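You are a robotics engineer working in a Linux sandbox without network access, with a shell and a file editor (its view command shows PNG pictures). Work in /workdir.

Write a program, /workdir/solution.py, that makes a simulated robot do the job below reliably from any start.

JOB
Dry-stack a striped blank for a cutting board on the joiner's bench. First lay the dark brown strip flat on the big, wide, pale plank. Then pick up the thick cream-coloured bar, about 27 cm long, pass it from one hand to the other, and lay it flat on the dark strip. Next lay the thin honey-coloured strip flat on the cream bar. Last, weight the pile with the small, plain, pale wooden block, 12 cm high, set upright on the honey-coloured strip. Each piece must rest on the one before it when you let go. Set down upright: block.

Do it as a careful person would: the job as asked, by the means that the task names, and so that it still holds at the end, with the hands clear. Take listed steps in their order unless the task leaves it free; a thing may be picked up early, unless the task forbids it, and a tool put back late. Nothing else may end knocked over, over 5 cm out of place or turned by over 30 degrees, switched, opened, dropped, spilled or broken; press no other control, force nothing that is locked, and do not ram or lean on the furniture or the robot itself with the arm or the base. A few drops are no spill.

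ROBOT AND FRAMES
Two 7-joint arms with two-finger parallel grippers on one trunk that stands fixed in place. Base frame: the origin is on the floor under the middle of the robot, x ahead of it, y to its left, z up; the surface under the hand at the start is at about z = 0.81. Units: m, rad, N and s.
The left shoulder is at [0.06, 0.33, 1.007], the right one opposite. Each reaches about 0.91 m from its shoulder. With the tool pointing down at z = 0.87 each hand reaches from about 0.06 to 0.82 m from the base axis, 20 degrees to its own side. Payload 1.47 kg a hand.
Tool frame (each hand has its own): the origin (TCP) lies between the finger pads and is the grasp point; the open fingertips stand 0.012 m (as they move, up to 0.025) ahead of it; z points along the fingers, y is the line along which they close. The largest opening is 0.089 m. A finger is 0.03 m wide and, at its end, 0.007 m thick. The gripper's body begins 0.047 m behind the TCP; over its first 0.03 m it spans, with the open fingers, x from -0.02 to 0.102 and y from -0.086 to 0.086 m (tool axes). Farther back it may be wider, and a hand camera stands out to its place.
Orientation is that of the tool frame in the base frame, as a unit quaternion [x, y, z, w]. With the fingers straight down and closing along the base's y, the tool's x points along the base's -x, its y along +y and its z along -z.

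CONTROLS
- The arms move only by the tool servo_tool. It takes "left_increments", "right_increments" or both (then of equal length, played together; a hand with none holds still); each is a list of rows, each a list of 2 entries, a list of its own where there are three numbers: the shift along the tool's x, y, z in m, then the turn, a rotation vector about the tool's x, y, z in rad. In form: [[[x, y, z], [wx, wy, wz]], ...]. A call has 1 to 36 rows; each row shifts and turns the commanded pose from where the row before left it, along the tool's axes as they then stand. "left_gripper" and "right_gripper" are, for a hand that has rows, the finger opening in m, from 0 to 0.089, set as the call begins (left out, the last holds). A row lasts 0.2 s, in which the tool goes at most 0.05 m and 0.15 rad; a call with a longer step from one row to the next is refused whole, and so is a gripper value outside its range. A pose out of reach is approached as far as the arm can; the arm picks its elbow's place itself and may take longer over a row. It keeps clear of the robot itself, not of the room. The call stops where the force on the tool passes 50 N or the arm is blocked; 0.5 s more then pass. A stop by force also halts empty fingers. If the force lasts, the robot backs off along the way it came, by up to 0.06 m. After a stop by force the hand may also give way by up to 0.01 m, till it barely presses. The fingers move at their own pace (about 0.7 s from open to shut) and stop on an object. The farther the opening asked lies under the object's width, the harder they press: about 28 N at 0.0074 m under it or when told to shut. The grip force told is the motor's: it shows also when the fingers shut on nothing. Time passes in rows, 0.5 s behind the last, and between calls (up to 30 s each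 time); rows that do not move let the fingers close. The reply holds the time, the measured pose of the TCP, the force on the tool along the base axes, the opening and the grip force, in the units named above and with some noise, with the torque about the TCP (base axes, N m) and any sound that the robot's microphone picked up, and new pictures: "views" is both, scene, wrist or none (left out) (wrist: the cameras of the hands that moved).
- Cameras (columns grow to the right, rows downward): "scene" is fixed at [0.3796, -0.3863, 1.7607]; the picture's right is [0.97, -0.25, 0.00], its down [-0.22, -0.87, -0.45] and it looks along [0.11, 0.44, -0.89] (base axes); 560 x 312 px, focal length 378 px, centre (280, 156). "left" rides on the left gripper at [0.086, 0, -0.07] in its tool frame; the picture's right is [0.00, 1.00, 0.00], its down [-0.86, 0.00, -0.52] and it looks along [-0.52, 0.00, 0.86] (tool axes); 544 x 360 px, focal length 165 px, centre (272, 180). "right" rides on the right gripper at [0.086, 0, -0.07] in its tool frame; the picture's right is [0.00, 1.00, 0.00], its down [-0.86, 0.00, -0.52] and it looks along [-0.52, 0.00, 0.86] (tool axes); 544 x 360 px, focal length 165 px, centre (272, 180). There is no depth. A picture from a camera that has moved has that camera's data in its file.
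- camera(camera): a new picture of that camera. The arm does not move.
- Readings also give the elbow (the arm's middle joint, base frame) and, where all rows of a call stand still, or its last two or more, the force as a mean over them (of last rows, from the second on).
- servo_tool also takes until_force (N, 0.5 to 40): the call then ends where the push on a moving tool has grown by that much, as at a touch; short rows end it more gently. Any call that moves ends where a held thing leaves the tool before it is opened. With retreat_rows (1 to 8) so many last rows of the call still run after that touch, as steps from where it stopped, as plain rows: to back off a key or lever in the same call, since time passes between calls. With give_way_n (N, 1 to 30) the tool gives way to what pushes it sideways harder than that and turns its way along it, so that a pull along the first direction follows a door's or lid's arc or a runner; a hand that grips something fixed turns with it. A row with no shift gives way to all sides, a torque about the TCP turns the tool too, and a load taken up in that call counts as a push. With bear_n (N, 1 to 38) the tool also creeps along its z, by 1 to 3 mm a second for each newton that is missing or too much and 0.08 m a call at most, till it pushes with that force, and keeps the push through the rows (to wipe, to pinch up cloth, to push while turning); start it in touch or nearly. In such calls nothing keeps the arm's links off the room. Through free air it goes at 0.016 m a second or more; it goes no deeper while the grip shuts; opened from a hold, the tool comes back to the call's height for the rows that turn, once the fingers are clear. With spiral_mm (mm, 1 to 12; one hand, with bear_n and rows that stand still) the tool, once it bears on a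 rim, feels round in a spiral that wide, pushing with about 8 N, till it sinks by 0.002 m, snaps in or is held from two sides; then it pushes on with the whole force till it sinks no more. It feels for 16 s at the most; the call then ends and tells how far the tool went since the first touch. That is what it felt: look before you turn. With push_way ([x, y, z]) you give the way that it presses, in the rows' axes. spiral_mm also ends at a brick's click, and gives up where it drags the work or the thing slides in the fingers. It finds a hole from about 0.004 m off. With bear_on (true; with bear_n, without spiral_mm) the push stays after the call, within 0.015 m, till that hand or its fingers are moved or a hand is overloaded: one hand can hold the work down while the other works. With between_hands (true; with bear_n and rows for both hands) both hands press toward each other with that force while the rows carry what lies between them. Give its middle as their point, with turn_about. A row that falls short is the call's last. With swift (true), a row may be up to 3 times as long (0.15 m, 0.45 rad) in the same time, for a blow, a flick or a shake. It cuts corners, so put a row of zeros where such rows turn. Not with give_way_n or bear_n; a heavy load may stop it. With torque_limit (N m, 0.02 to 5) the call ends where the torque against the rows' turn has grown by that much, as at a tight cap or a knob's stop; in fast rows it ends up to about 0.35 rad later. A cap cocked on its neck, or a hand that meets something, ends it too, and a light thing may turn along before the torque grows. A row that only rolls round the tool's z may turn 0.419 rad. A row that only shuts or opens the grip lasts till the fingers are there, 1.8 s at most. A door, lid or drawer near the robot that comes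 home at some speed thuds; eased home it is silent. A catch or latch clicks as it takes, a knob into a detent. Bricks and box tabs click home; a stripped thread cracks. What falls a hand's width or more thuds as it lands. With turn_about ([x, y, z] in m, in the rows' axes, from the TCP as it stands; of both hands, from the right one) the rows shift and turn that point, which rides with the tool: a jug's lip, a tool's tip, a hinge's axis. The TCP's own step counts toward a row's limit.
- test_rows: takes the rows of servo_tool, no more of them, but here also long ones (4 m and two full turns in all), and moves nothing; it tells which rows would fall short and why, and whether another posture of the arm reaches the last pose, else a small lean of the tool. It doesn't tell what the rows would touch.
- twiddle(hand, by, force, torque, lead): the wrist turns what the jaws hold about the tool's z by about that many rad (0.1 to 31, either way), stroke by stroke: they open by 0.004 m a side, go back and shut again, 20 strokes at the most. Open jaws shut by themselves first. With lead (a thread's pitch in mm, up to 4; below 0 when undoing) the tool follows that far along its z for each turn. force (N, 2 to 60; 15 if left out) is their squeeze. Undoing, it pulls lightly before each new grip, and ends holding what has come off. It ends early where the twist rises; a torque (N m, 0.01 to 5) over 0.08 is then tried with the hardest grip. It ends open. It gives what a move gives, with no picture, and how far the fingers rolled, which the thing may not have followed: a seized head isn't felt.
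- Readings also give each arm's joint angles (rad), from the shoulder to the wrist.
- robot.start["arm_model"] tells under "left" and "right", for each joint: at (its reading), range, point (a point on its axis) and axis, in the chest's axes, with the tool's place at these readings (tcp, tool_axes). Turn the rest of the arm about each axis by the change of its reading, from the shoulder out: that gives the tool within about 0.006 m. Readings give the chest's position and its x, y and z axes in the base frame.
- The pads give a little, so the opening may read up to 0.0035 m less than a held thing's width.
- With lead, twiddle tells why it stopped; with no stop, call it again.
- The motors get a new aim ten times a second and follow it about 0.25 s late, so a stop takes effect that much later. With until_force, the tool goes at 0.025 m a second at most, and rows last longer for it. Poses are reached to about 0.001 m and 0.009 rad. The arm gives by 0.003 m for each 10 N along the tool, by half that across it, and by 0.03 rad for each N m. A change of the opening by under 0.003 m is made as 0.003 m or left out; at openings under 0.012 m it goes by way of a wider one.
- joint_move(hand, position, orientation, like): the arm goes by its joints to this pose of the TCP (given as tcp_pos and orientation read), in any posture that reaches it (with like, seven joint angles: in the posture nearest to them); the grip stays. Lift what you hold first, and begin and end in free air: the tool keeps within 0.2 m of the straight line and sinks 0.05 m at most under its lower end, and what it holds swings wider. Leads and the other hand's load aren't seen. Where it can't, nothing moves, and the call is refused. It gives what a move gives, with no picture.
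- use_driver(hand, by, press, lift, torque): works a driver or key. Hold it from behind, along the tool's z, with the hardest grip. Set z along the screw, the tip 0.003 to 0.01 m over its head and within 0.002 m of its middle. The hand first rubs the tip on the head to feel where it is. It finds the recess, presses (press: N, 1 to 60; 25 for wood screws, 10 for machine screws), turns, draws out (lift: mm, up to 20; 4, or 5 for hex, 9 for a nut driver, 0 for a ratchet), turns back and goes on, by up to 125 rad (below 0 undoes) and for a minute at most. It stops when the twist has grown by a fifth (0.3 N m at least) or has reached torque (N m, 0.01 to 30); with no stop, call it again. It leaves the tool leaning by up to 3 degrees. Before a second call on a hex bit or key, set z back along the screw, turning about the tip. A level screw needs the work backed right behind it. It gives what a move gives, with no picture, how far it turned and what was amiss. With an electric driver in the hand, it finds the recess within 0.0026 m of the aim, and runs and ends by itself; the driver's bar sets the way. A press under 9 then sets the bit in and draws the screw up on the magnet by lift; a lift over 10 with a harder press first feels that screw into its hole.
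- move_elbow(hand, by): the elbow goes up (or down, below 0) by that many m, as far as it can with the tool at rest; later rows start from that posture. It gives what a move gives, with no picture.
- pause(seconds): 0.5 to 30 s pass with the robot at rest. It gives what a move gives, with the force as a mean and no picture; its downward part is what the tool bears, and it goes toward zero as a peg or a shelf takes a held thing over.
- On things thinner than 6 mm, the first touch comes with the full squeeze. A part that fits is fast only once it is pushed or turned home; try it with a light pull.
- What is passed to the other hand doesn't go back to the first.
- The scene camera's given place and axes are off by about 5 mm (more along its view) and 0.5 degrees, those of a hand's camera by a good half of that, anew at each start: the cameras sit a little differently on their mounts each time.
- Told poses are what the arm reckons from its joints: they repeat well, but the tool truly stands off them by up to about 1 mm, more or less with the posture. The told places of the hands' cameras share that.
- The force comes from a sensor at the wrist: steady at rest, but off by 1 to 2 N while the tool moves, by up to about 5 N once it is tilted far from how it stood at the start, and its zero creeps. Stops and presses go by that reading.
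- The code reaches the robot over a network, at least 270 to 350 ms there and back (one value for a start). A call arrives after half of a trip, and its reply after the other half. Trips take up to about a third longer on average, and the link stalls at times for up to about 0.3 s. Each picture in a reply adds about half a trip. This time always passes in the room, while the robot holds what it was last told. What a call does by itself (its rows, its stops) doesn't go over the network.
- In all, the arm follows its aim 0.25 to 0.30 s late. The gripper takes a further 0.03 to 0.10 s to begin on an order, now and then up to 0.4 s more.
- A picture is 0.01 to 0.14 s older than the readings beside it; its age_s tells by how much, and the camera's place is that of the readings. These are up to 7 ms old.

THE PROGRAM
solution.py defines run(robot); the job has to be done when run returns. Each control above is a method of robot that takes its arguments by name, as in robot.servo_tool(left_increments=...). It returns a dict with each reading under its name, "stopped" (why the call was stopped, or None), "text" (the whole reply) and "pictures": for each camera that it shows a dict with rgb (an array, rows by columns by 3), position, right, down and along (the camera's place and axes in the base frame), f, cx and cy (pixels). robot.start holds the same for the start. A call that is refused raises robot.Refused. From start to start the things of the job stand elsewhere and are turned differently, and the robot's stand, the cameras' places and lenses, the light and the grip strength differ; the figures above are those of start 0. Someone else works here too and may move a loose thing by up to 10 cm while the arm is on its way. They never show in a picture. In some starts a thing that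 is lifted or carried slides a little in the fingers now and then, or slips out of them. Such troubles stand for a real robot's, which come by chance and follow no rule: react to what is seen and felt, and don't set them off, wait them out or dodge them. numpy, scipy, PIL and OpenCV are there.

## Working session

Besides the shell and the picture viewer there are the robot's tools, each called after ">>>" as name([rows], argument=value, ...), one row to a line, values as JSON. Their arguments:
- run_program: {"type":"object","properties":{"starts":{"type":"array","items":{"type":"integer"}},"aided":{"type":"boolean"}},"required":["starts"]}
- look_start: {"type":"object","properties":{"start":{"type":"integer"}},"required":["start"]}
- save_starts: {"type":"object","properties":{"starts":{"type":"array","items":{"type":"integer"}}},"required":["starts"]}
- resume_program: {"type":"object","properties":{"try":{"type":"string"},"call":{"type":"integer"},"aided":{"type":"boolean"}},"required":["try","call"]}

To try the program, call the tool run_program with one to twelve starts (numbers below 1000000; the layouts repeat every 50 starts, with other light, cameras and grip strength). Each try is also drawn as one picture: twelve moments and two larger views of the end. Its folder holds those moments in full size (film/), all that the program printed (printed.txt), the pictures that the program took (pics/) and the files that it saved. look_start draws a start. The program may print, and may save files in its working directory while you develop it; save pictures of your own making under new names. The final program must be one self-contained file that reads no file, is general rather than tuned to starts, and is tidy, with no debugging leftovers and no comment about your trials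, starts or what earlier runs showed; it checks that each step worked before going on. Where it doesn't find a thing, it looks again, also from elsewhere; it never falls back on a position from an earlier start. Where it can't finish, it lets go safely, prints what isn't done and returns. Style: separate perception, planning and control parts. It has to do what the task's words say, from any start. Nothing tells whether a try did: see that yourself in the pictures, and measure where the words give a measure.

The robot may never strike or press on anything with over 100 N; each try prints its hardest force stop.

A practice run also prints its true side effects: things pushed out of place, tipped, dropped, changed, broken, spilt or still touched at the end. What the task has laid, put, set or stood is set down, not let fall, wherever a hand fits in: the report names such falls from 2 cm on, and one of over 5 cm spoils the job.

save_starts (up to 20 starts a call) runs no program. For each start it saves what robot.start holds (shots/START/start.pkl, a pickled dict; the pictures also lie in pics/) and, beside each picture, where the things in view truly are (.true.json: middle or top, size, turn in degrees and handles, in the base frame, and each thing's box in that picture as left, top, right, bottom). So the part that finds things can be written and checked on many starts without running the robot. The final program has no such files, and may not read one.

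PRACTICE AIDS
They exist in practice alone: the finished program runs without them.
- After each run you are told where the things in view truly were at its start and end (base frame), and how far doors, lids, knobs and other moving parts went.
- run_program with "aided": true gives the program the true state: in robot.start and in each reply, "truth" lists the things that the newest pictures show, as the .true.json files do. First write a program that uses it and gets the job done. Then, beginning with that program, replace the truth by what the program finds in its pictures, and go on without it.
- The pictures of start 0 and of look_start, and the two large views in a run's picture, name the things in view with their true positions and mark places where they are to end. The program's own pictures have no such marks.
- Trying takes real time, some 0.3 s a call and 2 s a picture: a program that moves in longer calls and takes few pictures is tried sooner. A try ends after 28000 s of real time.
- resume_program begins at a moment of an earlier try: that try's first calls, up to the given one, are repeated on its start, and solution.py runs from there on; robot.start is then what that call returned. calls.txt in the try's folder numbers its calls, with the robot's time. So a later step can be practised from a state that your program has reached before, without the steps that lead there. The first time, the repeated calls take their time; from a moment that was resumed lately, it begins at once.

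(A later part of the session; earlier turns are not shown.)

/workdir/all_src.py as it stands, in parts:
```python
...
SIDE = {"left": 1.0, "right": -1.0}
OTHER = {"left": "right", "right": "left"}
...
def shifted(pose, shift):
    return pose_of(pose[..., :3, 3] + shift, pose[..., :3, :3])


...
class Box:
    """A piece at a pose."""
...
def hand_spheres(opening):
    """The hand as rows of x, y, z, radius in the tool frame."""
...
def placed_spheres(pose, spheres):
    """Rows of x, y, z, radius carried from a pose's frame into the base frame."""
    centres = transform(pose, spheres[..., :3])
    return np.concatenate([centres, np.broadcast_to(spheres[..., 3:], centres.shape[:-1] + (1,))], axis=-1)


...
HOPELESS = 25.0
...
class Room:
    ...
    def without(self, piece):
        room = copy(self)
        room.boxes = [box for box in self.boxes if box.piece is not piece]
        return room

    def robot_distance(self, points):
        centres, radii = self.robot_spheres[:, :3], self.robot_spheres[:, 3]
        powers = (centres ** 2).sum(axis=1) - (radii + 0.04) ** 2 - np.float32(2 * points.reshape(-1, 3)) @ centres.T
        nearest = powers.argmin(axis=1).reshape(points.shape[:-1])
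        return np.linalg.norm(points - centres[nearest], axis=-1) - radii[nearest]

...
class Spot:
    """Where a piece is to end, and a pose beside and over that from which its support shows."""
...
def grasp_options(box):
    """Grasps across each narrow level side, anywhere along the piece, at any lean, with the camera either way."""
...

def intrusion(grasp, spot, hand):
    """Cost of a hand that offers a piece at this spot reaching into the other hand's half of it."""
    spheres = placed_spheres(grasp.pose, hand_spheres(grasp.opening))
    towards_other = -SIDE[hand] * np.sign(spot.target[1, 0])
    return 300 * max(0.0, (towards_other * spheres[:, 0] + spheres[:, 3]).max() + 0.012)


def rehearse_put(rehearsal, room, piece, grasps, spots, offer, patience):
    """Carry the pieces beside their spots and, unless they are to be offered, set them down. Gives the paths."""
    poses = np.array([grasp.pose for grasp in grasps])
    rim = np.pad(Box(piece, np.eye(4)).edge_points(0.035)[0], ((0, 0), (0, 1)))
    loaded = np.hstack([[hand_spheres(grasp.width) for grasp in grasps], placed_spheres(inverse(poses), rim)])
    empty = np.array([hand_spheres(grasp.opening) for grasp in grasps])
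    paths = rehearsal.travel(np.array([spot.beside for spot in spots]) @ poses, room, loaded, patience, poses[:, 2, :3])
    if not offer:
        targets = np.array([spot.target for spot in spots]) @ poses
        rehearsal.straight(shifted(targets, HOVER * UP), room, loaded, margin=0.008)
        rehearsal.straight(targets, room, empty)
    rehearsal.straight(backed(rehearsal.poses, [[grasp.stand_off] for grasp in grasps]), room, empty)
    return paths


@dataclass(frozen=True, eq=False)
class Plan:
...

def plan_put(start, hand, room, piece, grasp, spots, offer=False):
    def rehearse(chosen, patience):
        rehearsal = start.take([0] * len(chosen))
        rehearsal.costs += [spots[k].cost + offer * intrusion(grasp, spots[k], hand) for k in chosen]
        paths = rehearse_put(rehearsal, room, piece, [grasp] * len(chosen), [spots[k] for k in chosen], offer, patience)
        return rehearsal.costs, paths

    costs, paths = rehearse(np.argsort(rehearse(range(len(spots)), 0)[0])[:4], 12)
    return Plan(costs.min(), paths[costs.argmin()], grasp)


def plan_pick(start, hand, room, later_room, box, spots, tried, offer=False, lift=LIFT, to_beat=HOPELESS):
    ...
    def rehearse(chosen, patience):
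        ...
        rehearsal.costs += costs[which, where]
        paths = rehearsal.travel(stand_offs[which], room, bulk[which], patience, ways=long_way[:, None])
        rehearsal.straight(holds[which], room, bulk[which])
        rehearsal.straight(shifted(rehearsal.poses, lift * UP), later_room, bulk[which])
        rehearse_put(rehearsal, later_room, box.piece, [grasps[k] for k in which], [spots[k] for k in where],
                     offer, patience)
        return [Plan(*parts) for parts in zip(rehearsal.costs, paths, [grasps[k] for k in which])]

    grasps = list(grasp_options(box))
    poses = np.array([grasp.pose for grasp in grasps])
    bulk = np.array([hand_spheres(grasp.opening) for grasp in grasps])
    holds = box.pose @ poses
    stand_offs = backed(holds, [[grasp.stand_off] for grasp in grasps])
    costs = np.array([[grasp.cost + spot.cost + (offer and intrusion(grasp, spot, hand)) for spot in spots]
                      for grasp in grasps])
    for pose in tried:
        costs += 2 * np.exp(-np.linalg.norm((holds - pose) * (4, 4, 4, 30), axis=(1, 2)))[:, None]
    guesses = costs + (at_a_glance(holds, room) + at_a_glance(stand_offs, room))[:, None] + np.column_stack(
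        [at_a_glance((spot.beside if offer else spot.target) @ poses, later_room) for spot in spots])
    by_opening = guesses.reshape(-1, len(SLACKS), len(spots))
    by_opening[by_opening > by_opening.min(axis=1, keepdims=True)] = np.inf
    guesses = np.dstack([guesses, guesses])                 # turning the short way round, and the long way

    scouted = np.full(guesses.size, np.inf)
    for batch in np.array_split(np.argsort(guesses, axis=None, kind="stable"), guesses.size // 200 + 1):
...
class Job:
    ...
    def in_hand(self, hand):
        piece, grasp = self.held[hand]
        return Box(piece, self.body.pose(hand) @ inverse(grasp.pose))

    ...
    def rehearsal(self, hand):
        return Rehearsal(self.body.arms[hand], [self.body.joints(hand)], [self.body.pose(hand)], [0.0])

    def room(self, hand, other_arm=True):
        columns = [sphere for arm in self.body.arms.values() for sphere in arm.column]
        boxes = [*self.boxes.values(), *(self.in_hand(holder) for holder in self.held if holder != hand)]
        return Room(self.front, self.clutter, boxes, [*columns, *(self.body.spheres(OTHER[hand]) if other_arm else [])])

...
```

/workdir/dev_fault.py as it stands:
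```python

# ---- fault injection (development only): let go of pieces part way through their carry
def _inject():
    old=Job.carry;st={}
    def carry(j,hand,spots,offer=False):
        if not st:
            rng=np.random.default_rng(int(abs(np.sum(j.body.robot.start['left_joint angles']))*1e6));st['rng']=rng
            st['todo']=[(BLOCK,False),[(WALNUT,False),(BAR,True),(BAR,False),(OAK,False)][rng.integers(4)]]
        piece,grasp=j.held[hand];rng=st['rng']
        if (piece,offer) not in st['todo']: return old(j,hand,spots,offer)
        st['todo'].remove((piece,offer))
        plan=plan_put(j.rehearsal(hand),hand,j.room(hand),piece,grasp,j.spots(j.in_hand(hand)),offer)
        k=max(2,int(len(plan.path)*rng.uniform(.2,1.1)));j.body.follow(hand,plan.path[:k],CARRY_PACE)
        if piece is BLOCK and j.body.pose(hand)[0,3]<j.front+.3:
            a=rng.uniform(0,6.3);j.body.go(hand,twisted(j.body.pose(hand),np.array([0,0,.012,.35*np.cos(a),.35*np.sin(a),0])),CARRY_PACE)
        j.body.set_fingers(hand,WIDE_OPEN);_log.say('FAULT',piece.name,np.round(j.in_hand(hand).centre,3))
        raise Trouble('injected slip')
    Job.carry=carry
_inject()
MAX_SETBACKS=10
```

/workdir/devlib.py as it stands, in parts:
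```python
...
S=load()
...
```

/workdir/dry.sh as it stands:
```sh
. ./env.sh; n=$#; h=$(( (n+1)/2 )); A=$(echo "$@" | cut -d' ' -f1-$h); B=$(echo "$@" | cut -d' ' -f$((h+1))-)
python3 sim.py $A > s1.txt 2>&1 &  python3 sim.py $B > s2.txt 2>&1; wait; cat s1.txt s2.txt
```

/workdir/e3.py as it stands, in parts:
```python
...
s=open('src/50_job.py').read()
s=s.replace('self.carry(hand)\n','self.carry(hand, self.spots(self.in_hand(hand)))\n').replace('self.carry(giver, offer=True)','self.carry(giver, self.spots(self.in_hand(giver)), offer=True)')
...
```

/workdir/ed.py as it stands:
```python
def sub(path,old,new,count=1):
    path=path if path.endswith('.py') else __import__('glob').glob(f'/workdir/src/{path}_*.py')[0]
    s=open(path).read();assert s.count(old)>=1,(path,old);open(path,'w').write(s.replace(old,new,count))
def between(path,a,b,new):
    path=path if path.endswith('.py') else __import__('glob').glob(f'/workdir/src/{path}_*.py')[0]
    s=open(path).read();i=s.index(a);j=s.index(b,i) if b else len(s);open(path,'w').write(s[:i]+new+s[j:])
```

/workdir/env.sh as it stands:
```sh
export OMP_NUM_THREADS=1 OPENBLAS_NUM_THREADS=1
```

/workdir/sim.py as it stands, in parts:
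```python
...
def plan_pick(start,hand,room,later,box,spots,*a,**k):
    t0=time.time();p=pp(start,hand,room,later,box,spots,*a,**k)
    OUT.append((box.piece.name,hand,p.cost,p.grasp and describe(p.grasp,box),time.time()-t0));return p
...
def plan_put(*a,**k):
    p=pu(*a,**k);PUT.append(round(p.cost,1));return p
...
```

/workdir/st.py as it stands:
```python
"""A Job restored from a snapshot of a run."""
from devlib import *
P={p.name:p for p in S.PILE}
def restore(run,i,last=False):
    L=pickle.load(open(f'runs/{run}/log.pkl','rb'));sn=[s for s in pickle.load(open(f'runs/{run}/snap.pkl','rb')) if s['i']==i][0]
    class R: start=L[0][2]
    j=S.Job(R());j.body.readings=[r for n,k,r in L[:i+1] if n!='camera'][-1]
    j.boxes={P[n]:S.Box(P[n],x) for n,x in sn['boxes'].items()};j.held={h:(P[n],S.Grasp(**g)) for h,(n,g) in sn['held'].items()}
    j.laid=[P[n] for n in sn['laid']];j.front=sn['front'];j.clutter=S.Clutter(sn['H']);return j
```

View /workdir/v/a.png

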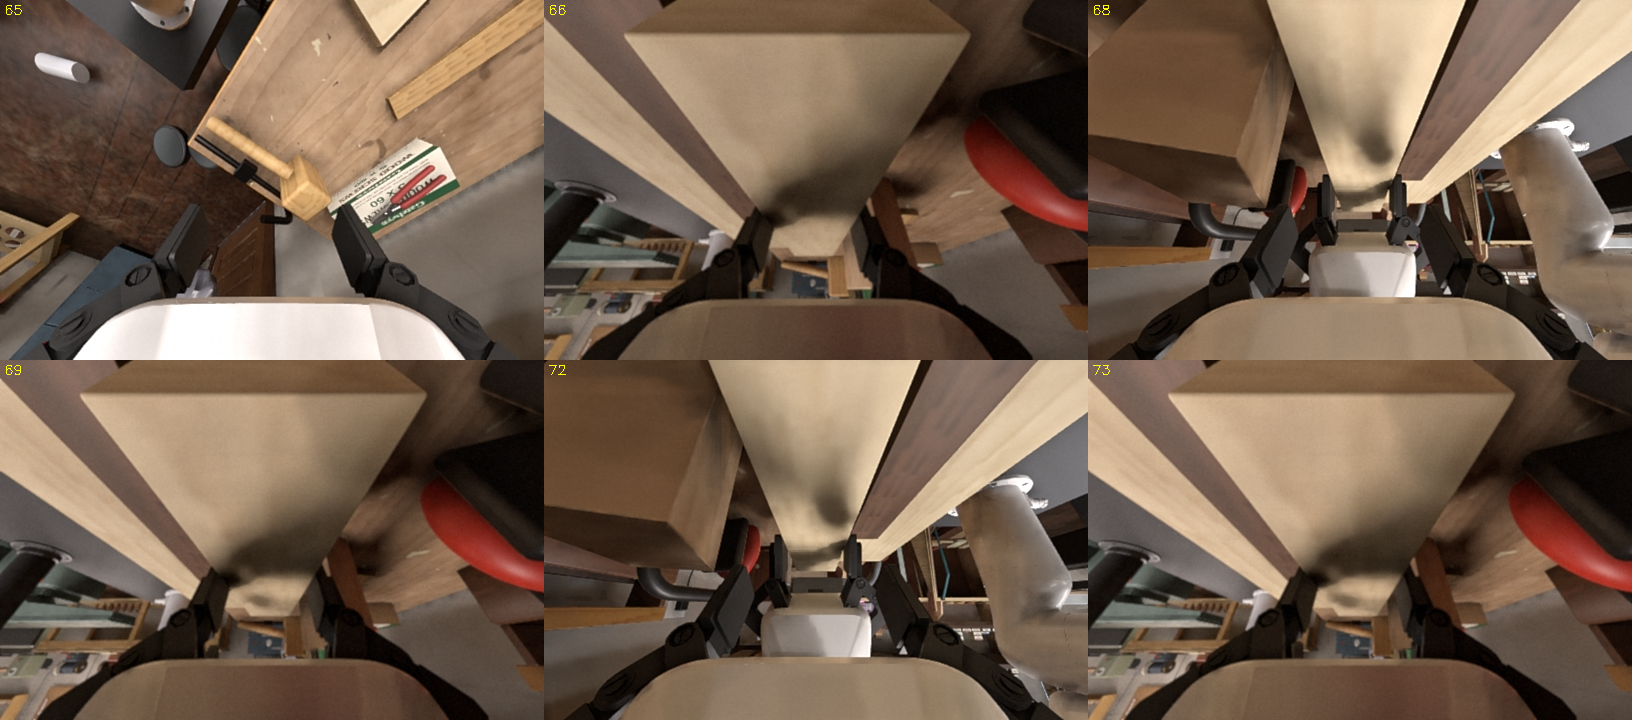

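```bash
cd /workdir && python3 - <<'E'
from ed import *
between('30','def intrusion(','def rehearse_put','''def intrusion(grasp, spot, hand):
    """Cost of a hand reaching into the other hand's half of a piece that is passed over at this spot."""
    spheres = placed_spheres(grasp.pose, hand_spheres(grasp.opening))
    towards_other = -SIDE[hand] * np.sign(spot.target[1, 0])
    return 300 * max(0.0, (towards_other * spheres[:, 0] + spheres[:, 3]).max() + 0.012)


def with_room_to_take(spot, piece, taker, room):
    """The spot, moved along the pile to where a hand has room to take a piece that is offered beside it."""
    def fitness(grasp):
        return grasp.cost + intrusion(grasp, spot, taker)

    def moved(shift):
        beside = shifted(spot.beside, shift * spot.target[:3, 0])
        crowding = room.crowding(placed_spheres(beside, hands), 0.003)
        return Spot(spot.target, beside, spot.cost + 6 * abs(shift) + np.median(crowding))

    grasps = sorted(grasp_options(Box(piece, spot.target)), key=fitness)[:40]
    hands = np.array([placed_spheres(grasp.pose, hand_spheres(grasp.opening)) for grasp in grasps])
    return min(map(moved, np.linspace(-0.12, 0.12, 7)), key=lambda option: option.cost)


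''')
sub('30','''def plan_put(start, hand, room, piece, grasp, spots, offer=False):
''','''def plan_put(start, hand, room, piece, grasp, spots, offer=False):
    """The way of a held piece to beside the best of the spots, to be set down there or offered to the other hand."""
''')
sub('30','''    costs, paths = rehearse(np.argsort(rehearse(range(len(spots)), 0)[0])[:4], 12)
''','''    if offer:
        spots = [with_room_to_take(spot, piece, OTHER[hand], room) for spot in spots]
    costs, paths = rehearse(np.argsort(rehearse(range(len(spots)), 0)[0])[:4], 12)
''')
sub('30','''    grasps = list(grasp_options(box))
    poses =''','''    if offer:
        spots = [with_room_to_take(spot, box.piece, OTHER[hand], later_room) for spot in spots]
    grasps = list(grasp_options(box))
    poses =''')
sub('30','''    for pose in tried:
''','''    shut = placed_spheres(holds, np.array([hand_spheres(grasp.width) for grasp in grasps]))
    costs[(room.robot_distance(shut[..., :3]) < shut[..., 3]).any(axis=1)] += HOPELESS
    for pose in tried:
''')
E
cat sim.py | head -120; grep -h "plan_pick\|plan_put\|plan_drag" runs/01[5-9]*/dev.txt runs/020*/dev.txt | awk '{for(i=3;i<=NF;i++) if($i ~ /^[0-9]+\.[0-9]$/){ if($i>7 && $0 !~ /None/) print; break}}'
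```

```text
"""Kinematic dry run of the job with true boxes instead of perception."""
from devlib import *
import json,time,os
def things_of(n):
    T={}
    for f in glob.glob(f'shots/{n}/pics/*.true.json'):
        for t in json.load(open(f))['things']: T[t['name']]=t
    return T
def model_clutter(n):
    f=f'runs/005_start{n}/clutter.pkl'
    if os.path.exists(f):
        H=pickle.load(open(f,'rb'));return np.where(H>1.1,0,H)
    for f in sorted(glob.glob(f'runs/*_start{n}/snap.pkl')):
        sn=pickle.load(open(f,'rb'))
        if sn: return sn[0]['H']
    T=things_of(n);c=S.Clutter.cells()[:,:,0,:2];H=np.zeros(c.shape[:2])
    m=np.array(T['joiner mallet']['centre'][:2]) if 'joiner mallet' in T else np.array([.48,-.4])
    def put(ctr,size,yaw,top):
        l=np.abs((c-ctr)@S.yaw_turn(np.radians(yaw))[:2,:2]);H[(l<np.array(size)/2+.004).all(-1)]=top
    put(m,(.26,.03),0,.86);put(m+(.09,0),(.08,.085),0,.94);put(m+(.08,-.074),(.08,.05),0,.94)
    put(m+(.176,.696),(.161,.085),-75,.94);put(m+(.136,.891),(.09,.09),0,.94);put(m+(.296,.106),(.25,.13),-94,.88)
    return H
VERBOSE=int(os.environ.get('V',0))
def clear(room,sp):
    p,r=sp[...,:3],sp[...,3];x,z=p[...,0],p[...,2]
    D={'rack':np.hypot(np.maximum(room.rack-x,0),np.maximum(S.RACK_Z-z,0)),'clut':room.clutter.distance(p),'wall':room.wall-x,'own':room.robot_distance(p)}
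    for b in room.boxes: D[b.piece.name[:5]]=b.distance(p)
    o=[]
    for k,d in D.items():
        d=d-r;lim=np.where(r<.009,-.001,.006) if k not in('clut','wall','rack') else .008
        if (d<lim).any(): i=np.unravel_index(np.argmin(np.where(d<lim,d,9)),d.shape);n=i[-1];o.append('%s %.0f(%s)'%(k,d[i]*1e3,'arm%d'%n if n<11 else 'blade' if n<29 else 'link%d'%((n-29)%5) if n<39 else 'mid%d'%(n-39) if n<46 else 'load'))
    return ' '.join(o)
class Fake:
    class Refused(Exception): pass
    def __init__(s,n):
        s.start=pickle.load(open(f'shots/{n}/start.pkl','rb'));s.st=dict(s.start);s.arms={h:S.Arm(h,s.start) for h in S.HANDS};s.rows=0;s.calls=0
        T=things_of(n);s.front=T['long pine plank']['centre'][0]-.48 if 'long pine plank' in T else .29 if n in(18,32) else .34
    def pause(s,seconds): return s.st
    def joint_move(s,hand,position,orientation,like):
        q=np.array(like)[None];A=s.arms[hand];goal=S.pose_of(position,Rotation.from_quat(orientation).as_matrix())
        for P in S.straight_paths(A.tool_pose(q),goal[None],12)[0]: q,e=A.follow(q,P[None])
        s.st={**s.st,hand+'_joint angles':q[0],hand+'_tcp_pos':np.array(position),hand+'_orientation':orientation};return s.st
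    def servo_tool(s,until_force=None,**k):
        st=dict(s.st);st['stopped']=None;s.calls+=1
        for h in S.HANDS:
            q=np.array(st[h+'_joint angles'])[None];P=s.arms[h].tool_pose(q)[0]
            rows=k.get(h+'_increments',[]);assert len(rows)<=36;SP=[]
            for a,w in rows:
                assert np.linalg.norm(a)<=.05 and np.linalg.norm(w)<=.15
                P=P@S.pose_of(a,S.turn(w));q,e=s.arms[h].follow(q,P[None]);s.rows+=1
                if VERBOSE and s.job.boxes:
                    loc=S.hand_spheres(k.get(h+'_gripper',st[h+'_opening']) if len(rows)>1 else st[h+'_opening'])
                    if h in s.job.held: p,g=s.job.held[h];loc=np.vstack([loc,S.placed_spheres(S.inverse(g.pose),np.pad(S.Box(p,np.eye(4)).edge_points(.02)[0],((0,0),(0,1))))])
                    SP.append(np.vstack([s.arms[h].spheres(q[0]),S.placed_spheres(P,loc)]))
                if until_force and s.job.held.get(h):
                    p,g=s.job.held[h];b=S.Box(p,P@S.inverse(g.pose))
                    if b.bottom<S.settled(b,s.job.others(p)).bottom: st['stopped']='touch';break
            P=s.arms[h].tool_pose(q)[0]
            if len(SP)>1 and clear(s.job.room(h),np.array(SP)): print('   ',h[0],len(s.job.laid),len(rows),P[:3,3].round(3),q[0].round(1),clear(s.job.room(h),np.array(SP)))
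            st[h+'_joint angles']=q[0];st[h+'_tcp_pos']=P[:3,3];st[h+'_orientation']=Rotation.from_matrix(P[:3,:3]).as_quat()
            if h+'_gripper' in k:
                g=k[h+'_gripper'];st[h+'_opening']=g+S.SQUEEZE if g<st[h+'_opening']-0.02 and len(rows)==1 else g
        s.st=st;return st
def describe(g,box):
    f=(box.pose@g.pose);lean=np.degrees(np.arccos(min(1,-f[2,2])));off=g.pose[0,3]
    return 'w%.0f+%.0f off%+.0f lean%.0f hd%.0f cam%s'%(g.width*1e3,(g.opening-g.width)*1e3,off*1e3,lean,np.degrees(np.arctan2(f[1,2],f[0,2])) if lean>1 else np.degrees(np.arctan2(f[1,0],f[0,0])),'T' if f[2,0]>.01 else 'U' if f[2,0]<-.01 else '-')
class Dry(S.Job):
    def look(s,*h): return []
    def sight(s,p,v,f=None): return S.Evidence(1,1,1)
    def check_grip(s,h,v): pass
    def take_stock(s):
        if s.boxes: raise SystemError
        [s.tour(h,S.SURVEY,np.zeros(3)) for h in S.HANDS];s.boxes=s.tb;s.clutter=S.Clutter(s.H);s.front=s.body.robot.front
S.relocate=lambda b,v,o:(b,S.Evidence(1,1,1));S.nudge=lambda b,v,o:(b,S.Evidence(1,1,1) if sys._getframe(1).f_code.co_name=='track' or not os.environ.get('LOOK') else S.Evidence(.2,1,1));S.weigh=lambda *a:S.Evidence(1,1,1)
OUT=[]
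pp=S.plan_pick
def plan_pick(start,hand,room,later,box,spots,*a,**k):
    t0=time.time();p=pp(start,hand,room,later,box,spots,*a,**k)
    OUT.append((box.piece.name,hand,p.cost,p.grasp and describe(p.grasp,box),time.time()-t0));return p
S.plan_pick=plan_pick
pu=S.plan_put;PUT=[];TOUR=[]
def plan_put(*a,**k):
    p=pu(*a,**k);PUT.append(round(p.cost,1));return p
S.plan_put=plan_put
pt=S.plan_travel
def plan_travel(*a):
    p=pt(*a)
    if sys._getframe(2).f_code.co_name=='check_pile' or p.cost>3: TOUR.append(round(p.cost,1))
    return p
S.plan_travel=plan_travel
def dry(n,mod=None):
    f=Fake(n);j=f.job=Dry(f);j.tb=true_boxes(things_of(n).values());j.H=model_clutter(n);OUT.clear();PUT.clear();TOUR.clear();t0=time.time()
    if len(j.tb)<5: print(n,'missing');return
    if mod: mod(j)
    S.print=lambda *a: None if 'is laid' in a[0] else print('   ',*a)
    try: j.run()
    except SystemError: pass
    best={}
    for i,(nm,h,c,d,t) in enumerate(OUT):
        key=nm+('2' if nm=='cream bar' and i>3 else '')
        if d and (key not in best or c<best[key][0]): best[key]=(c,h,d)
    print(n,'%.0fs'%(time.time()-t0),'|'.join('%s %.1f %s'%(h[0],c,d) for c,h,d in best.values()),'|put',*PUT,'|tour',*TOUR,flush=True)
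    return j
if __name__=='__main__':
    for n in map(int,sys.argv[1:]): j=dry(n)
    if len(sys.argv)==2 and not VERBOSE: print(*OUT,sep='\n');print(j.body.robot.rows,j.body.robot.calls,[j.body.joints(h).round(2) for h in S.HANDS])
474 plan_pick block left 7.7 w70+8 off+0 lean27 camU [12.8s]
512 plan_pick block left 8.5 w70+13 off+0 lean21 camU [4.7s]
66 plan_pick cream bar right 20.4 w60+29 off-20 lean36 camU [1.7s]
126 plan_pick cream bar right 7.1 w60+8 off+100 lean12 camT [1.5s]
124 plan_pick block left 7.3 w40+21 off-13 lean54 camT [2.8s]
```

```bash
cd /workdir && sed -i "s/None if 'is laid' in a\[0\]/None if a[0].startswith(('Laying','The blank'))/" sim.py && cat > x_227.py <<'E'
from st import *
import time
j=restore('020_start227',52);box=j.boxes[S.BAR]
for h in S.HANDS:
    room=j.room(h);t=time.time()
    print(h,[(s.beside[:3,3].round(2),round(s.cost,2)) for s in [S.with_room_to_take(s,S.BAR,S.OTHER[h],room.without(S.BAR)) for s in j.spots(box)]],time.time()-t)
j=restore('020_start227',66);box=j.in_hand('left')
p=S.plan_pick(j.rehearsal('right'),'right',j.room('right'),j.room('right',False).without(S.BAR),box,j.spots(box),[],lift=0.);print(p.cost,p.grasp and p.grasp.pose[:3,3])
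E
. ./env.sh; python3 x_227.py; timeout 560 sh dry.sh 27 0 1 2 3 4 5 6 7 8 9 10 11 12 13 14 15 16 17 18 | cut -c1-230
```

```text
left [(array([0.4 , 0.25, 0.89]), np.float64(0.48)), (array([0.24, 0.17, 0.89]), np.float64(0.0)), (array([0.4 , 0.09, 0.89]), np.float64(0.48)), (array([0.24, 0.17, 0.89]), np.float64(0.0))] 0.9430530071258545
right [(array([0.4 , 0.17, 0.89]), np.float64(0.0)), (array([0.24, 0.17, 0.89]), np.float64(0.0)), (array([0.4 , 0.17, 0.89]), np.float64(0.0)), (array([0.24, 0.17, 0.89]), np.float64(0.0))] 1.6508221626281738
21.187124172089625 [0.1        0.         0.01616354]
27 60s r 1.9 w50+13 off+0 lean0 hd180 cam-|r 3.8 w60+21 off+35 lean24 hd180 camU|l 3.1 w60+29 off-35 lean24 hd-91 camU|r 2.0 w50+34 off+20 lean24 hd81 camU|l 1.2 w40+34 off+2 lean15 hd-112 camT |put 1.2 1.7 1.9 0.9 0.6 |tour
0 30s r 1.2 w50+34 off+0 lean12 hd180 camU|r 2.5 w60+29 off-65 lean12 hd-7 camU|l 1.2 w60+29 off+20 lean24 hd-90 camU|r 1.5 w50+34 off+20 lean24 hd48 camT|l 1.2 w40+34 off+7 lean30 hd65 camU |put 0.6 0.8 0.2 0.6 0.3 |tour
1 37s r 1.4 w50+13 off+0 lean12 hd180 camU|r 2.2 w60+29 off-35 lean24 hd0 camU|l 1.3 w60+29 off+20 lean52 hd-91 camT|r 2.0 w50+34 off+20 lean34 hd91 camT|l 1.6 w70+19 off+0 lean30 hd25 camT |put 0.5 0.7 0.2 0.3 0.4 |tour
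2 58s r 1.1 w50+34 off+0 lean0 hd0 cam-|r 1.9 w60+29 off-35 lean24 hd0 camU|l 1.2 w60+29 off+20 lean52 hd-91 camT|l 3.6 w50+13 off+20 lean34 hd-90 camT|l 1.5 w40+34 off-11 lean42 hd14 camT |put 0.5 0.8 0.2 0.6 0.4 |tour
3 37s r 1.9 w50+8 off-20 lean12 hd180 camT|r 1.9 w60+29 off+35 lean24 hd3 camU|l 1.3 w60+29 off-20 lean52 hd-91 camT|r 1.5 w50+34 off-20 lean24 hd0 camT|l 1.3 w40+34 off-11 lean42 hd-43 camT |put 0.5 0.4 0.2 0.6 0.4 |tour
4 73s r 1.7 w50+8 off-20 lean0 hd0 cam-|r 1.8 w60+29 off+35 lean24 hd-173 camU|l 1.2 w60+29 off-20 lean52 hd-91 camT|l 2.2 w50+34 off-20 lean44 hd-90 camT|l 1.7 w40+21 off-11 lean42 hd-55 camT |put 0.5 0.4 0.2 0.5 0.5 |tour
5 35s r 1.2 w50+34 off+0 lean12 hd180 camT|r 2.2 w60+29 off-35 lean24 hd0 camU|l 1.4 w60+29 off+35 lean24 hd-94 camU|r 3.2 w50+34 off-20 lean34 hd90 camT|l 2.2 w70+19 off+0 lean42 hd25 camU |put 0.6 0.8 0.3 0.5 0.8 |tour
6 41s r 1.4 w50+13 off+0 lean12 hd-179 camU|r 1.7 w60+29 off-35 lean24 hd-8 camU|l 1.2 w60+29 off+20 lean52 hd-87 camT|r 1.7 w50+34 off+0 lean34 hd-2 camT|l 1.2 w40+34 off+7 lean30 hd12 camU |put 0.5 0.7 0.2 0.8 0.4 |tour
7 72s r 1.6 w50+13 off+0 lean12 hd180 camU|r 1.8 w60+29 off-35 lean24 hd-6 camU|l 1.5 w60+29 off+20 lean52 hd-91 camT|l 3.4 w50+34 off+0 lean34 hd-58 camU|l 1.3 w40+34 off-2 lean15 hd64 camU |put 0.7 0.8 0.4 1.0 0.6 |tour
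8 40s r 2.0 w50+34 off+50 lean0 hd0 cam-|r 1.8 w60+29 off+35 lean24 hd-4 camU|l 1.6 w60+29 off-20 lean52 hd-91 camT|l 1.6 w50+34 off+0 lean44 hd-87 camT|r 2.3 w70+19 off+0 lean54 hd-14 camT |put 0.7 0.4 0.5 0.7 0.8 |tour
9 26s r 1.3 w50+13 off+0 lean0 hd0 cam-|l 2.1 w60+29 off+35 lean24 hd3 camU|r 1.4 w60+29 off-35 lean24 hd84 camU|r 1.5 w50+34 off-20 lean24 hd5 camT|l 1.5 w40+34 off+7 lean30 hd-29 camT |put 0.5 0.7 0.2 0.8 0.4 |tour
10 29s r 1.7 w50+13 off+0 lean0 hd0 cam-|r 2.3 w60+13 off+35 lean24 hd180 camU|l 1.5 w60+29 off-20 lean52 hd-91 camT|r 1.5 w50+34 off+0 lean24 hd-19 camT|r 2.8 w70+19 off+0 lean42 hd1 camT |put 0.8 0.5 0.5 0.7 0.9 |tour
11 22s r 1.3 w50+13 off+0 lean0 hd180 cam-|r 1.7 w60+29 off-35 lean24 hd0 camU|l 1.3 w60+29 off+35 lean24 hd-91 camU|r 4.2 w50+13 off+0 lean34 hd90 camT|r 1.5 w70+19 off+0 lean42 hd-8 camT |put 0.5 0.4 0.2 0.4 0.4 |tour
12 37s r 1.3 w50+13 off+0 lean12 hd180 camT|r 2.0 w60+29 off-35 lean24 hd0 camU|l 1.2 w60+29 off+20 lean52 hd-91 camT|r 2.5 w50+34 off-35 lean34 hd90 camT|l 1.3 w40+34 off-7 lean30 hd6 camT |put 0.4 0.4 0.2 0.5 0.4 |tour
13 36s r 1.8 w50+13 off+0 lean0 hd0 cam-|r 1.9 w60+29 off+35 lean24 hd176 camU|l 1.6 w60+29 off-20 lean52 hd-91 camT|r 1.6 w50+34 off-20 lean12 hd0 camT|l 1.7 w70+19 off+0 lean30 hd13 camU |put 0.9 0.5 0.5 0.8 0.7 |tour
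14 73s r 1.4 w50+13 off+0 lean0 hd0 cam-|r 2.5 w60+29 off+50 lean24 hd-11 camU|l 1.1 w60+29 off-20 lean24 hd-91 camU|r 3.5 w50+34 off-50 lean34 hd90 camT|l 1.6 w70+19 off+0 lean30 hd10 camT |put 0.5 0.8 0.2 0.8 0.3 |tour
15 77s r 1.5 w50+13 off+0 lean0 hd0 cam-|r 2.3 w60+29 off-35 lean24 hd0 camU|l 1.4 w60+29 off+20 lean52 hd-91 camT|l 2.6 w50+34 off+0 lean34 hd-90 camT|l 1.1 w40+34 off-7 lean30 hd32 camU |put 0.6 0.8 0.3 0.8 0.3 |tour
16 36s r 1.1 w50+34 off+0 lean0 hd6 cam-|r 2.2 w60+29 off-35 lean24 hd0 camU|l 1.2 w60+29 off+20 lean52 hd-101 camT|r 2.8 w50+34 off-50 lean24 hd17 camT|l 1.4 w40+34 off-7 lean30 hd40 camU |put 0.5 0.5 0.2 0.7 0.4 |tour
17 40s r 1.3 w50+34 off+0 lean0 hd180 cam-|r 1.9 w60+29 off-35 lean24 hd0 camU|l 1.4 w60+29 off+20 lean52 hd-96 camT|r 2.8 w50+21 off-35 lean34 hd90 camT|l 1.2 w40+34 off-2 lean15 hd-41 camT |put 0.7 0.6 0.4 0.7 0.5 |tour
18 44s r 1.3 w50+13 off+0 lean0 hd0 cam-|r 1.7 w60+29 off-35 lean24 hd-6 camU|l 1.3 w60+29 off+35 lean24 hd-91 camU|r 1.7 w50+34 off+20 lean24 hd-51 camT|l 1.3 w70+19 off+0 lean30 hd33 camU |put 0.5 0.8 0.2 0.7 0.3 |tour
```

```bash
cd /workdir && ls && cat build.sh && wc -l src/*.py && awk 'length>120' src/*.py
```

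```text
all_src.py
b_find.py
b_grip.py
b_grip2.py
b_grip3.py
build.sh
carve.pkl
carve.py
cases.py
col.py
dev_fault.py
dev_tail.py
devlib.py
dry.sh
dry40.sh
e1.py
e2.py
e3.py
e4.py
ed.py
ends.py
env.sh
explib.py
fake0.py
kin0.py
lg.sh
mkset.py
mont.py
ov.py
pics
rack.py
runs
s1.txt
s2.txt
shots
show.py
sim.py
snap.py
solution.py
src
st.py
start0
t1.py
t2.py
t3.py
t4.py
t5.py
t_103.py
t_a.py
t_b.py
t_c.py
t_cl.py
t_close.py
t_col.py
t_d.py
t_edge.py
t_f17.py
t_fall.py
t_find.py
t_find1.py
t_gl.py
t_grip.py
t_grip2.py
t_lean.py
t_len.py
t_mount.py
t_out.py
t_rack.py
t_slide.py
t_slides.py
t_st.py
t_topple.py
t_tq.py
tab.py
tab2.py
v
why.py
x_227.py
x_32.py
x_cal.py
x_feat.py
x_feat2.py
x_grip.py
x_grip2.py
x_grip3.py
x_grip4.py
x_hop.py
x_l.py
#!/bin/sh
cd /workdir; cat src/*.py > solution.py
[ "$1" = final ] || cat dev_tail.py >> solution.py
[ "$1" = fault ] && cat dev_fault.py >> solution.py
python3 -c "import ast;ast.parse(open('solution.py').read())" && wc -l solution.py
   54 src/00_head.py
  258 src/10_geometry.py
  385 src/20_perception.py
  213 src/25_scene.py
  389 src/30_planning.py
  105 src/40_control.py
  387 src/50_job.py
 1791 total
```

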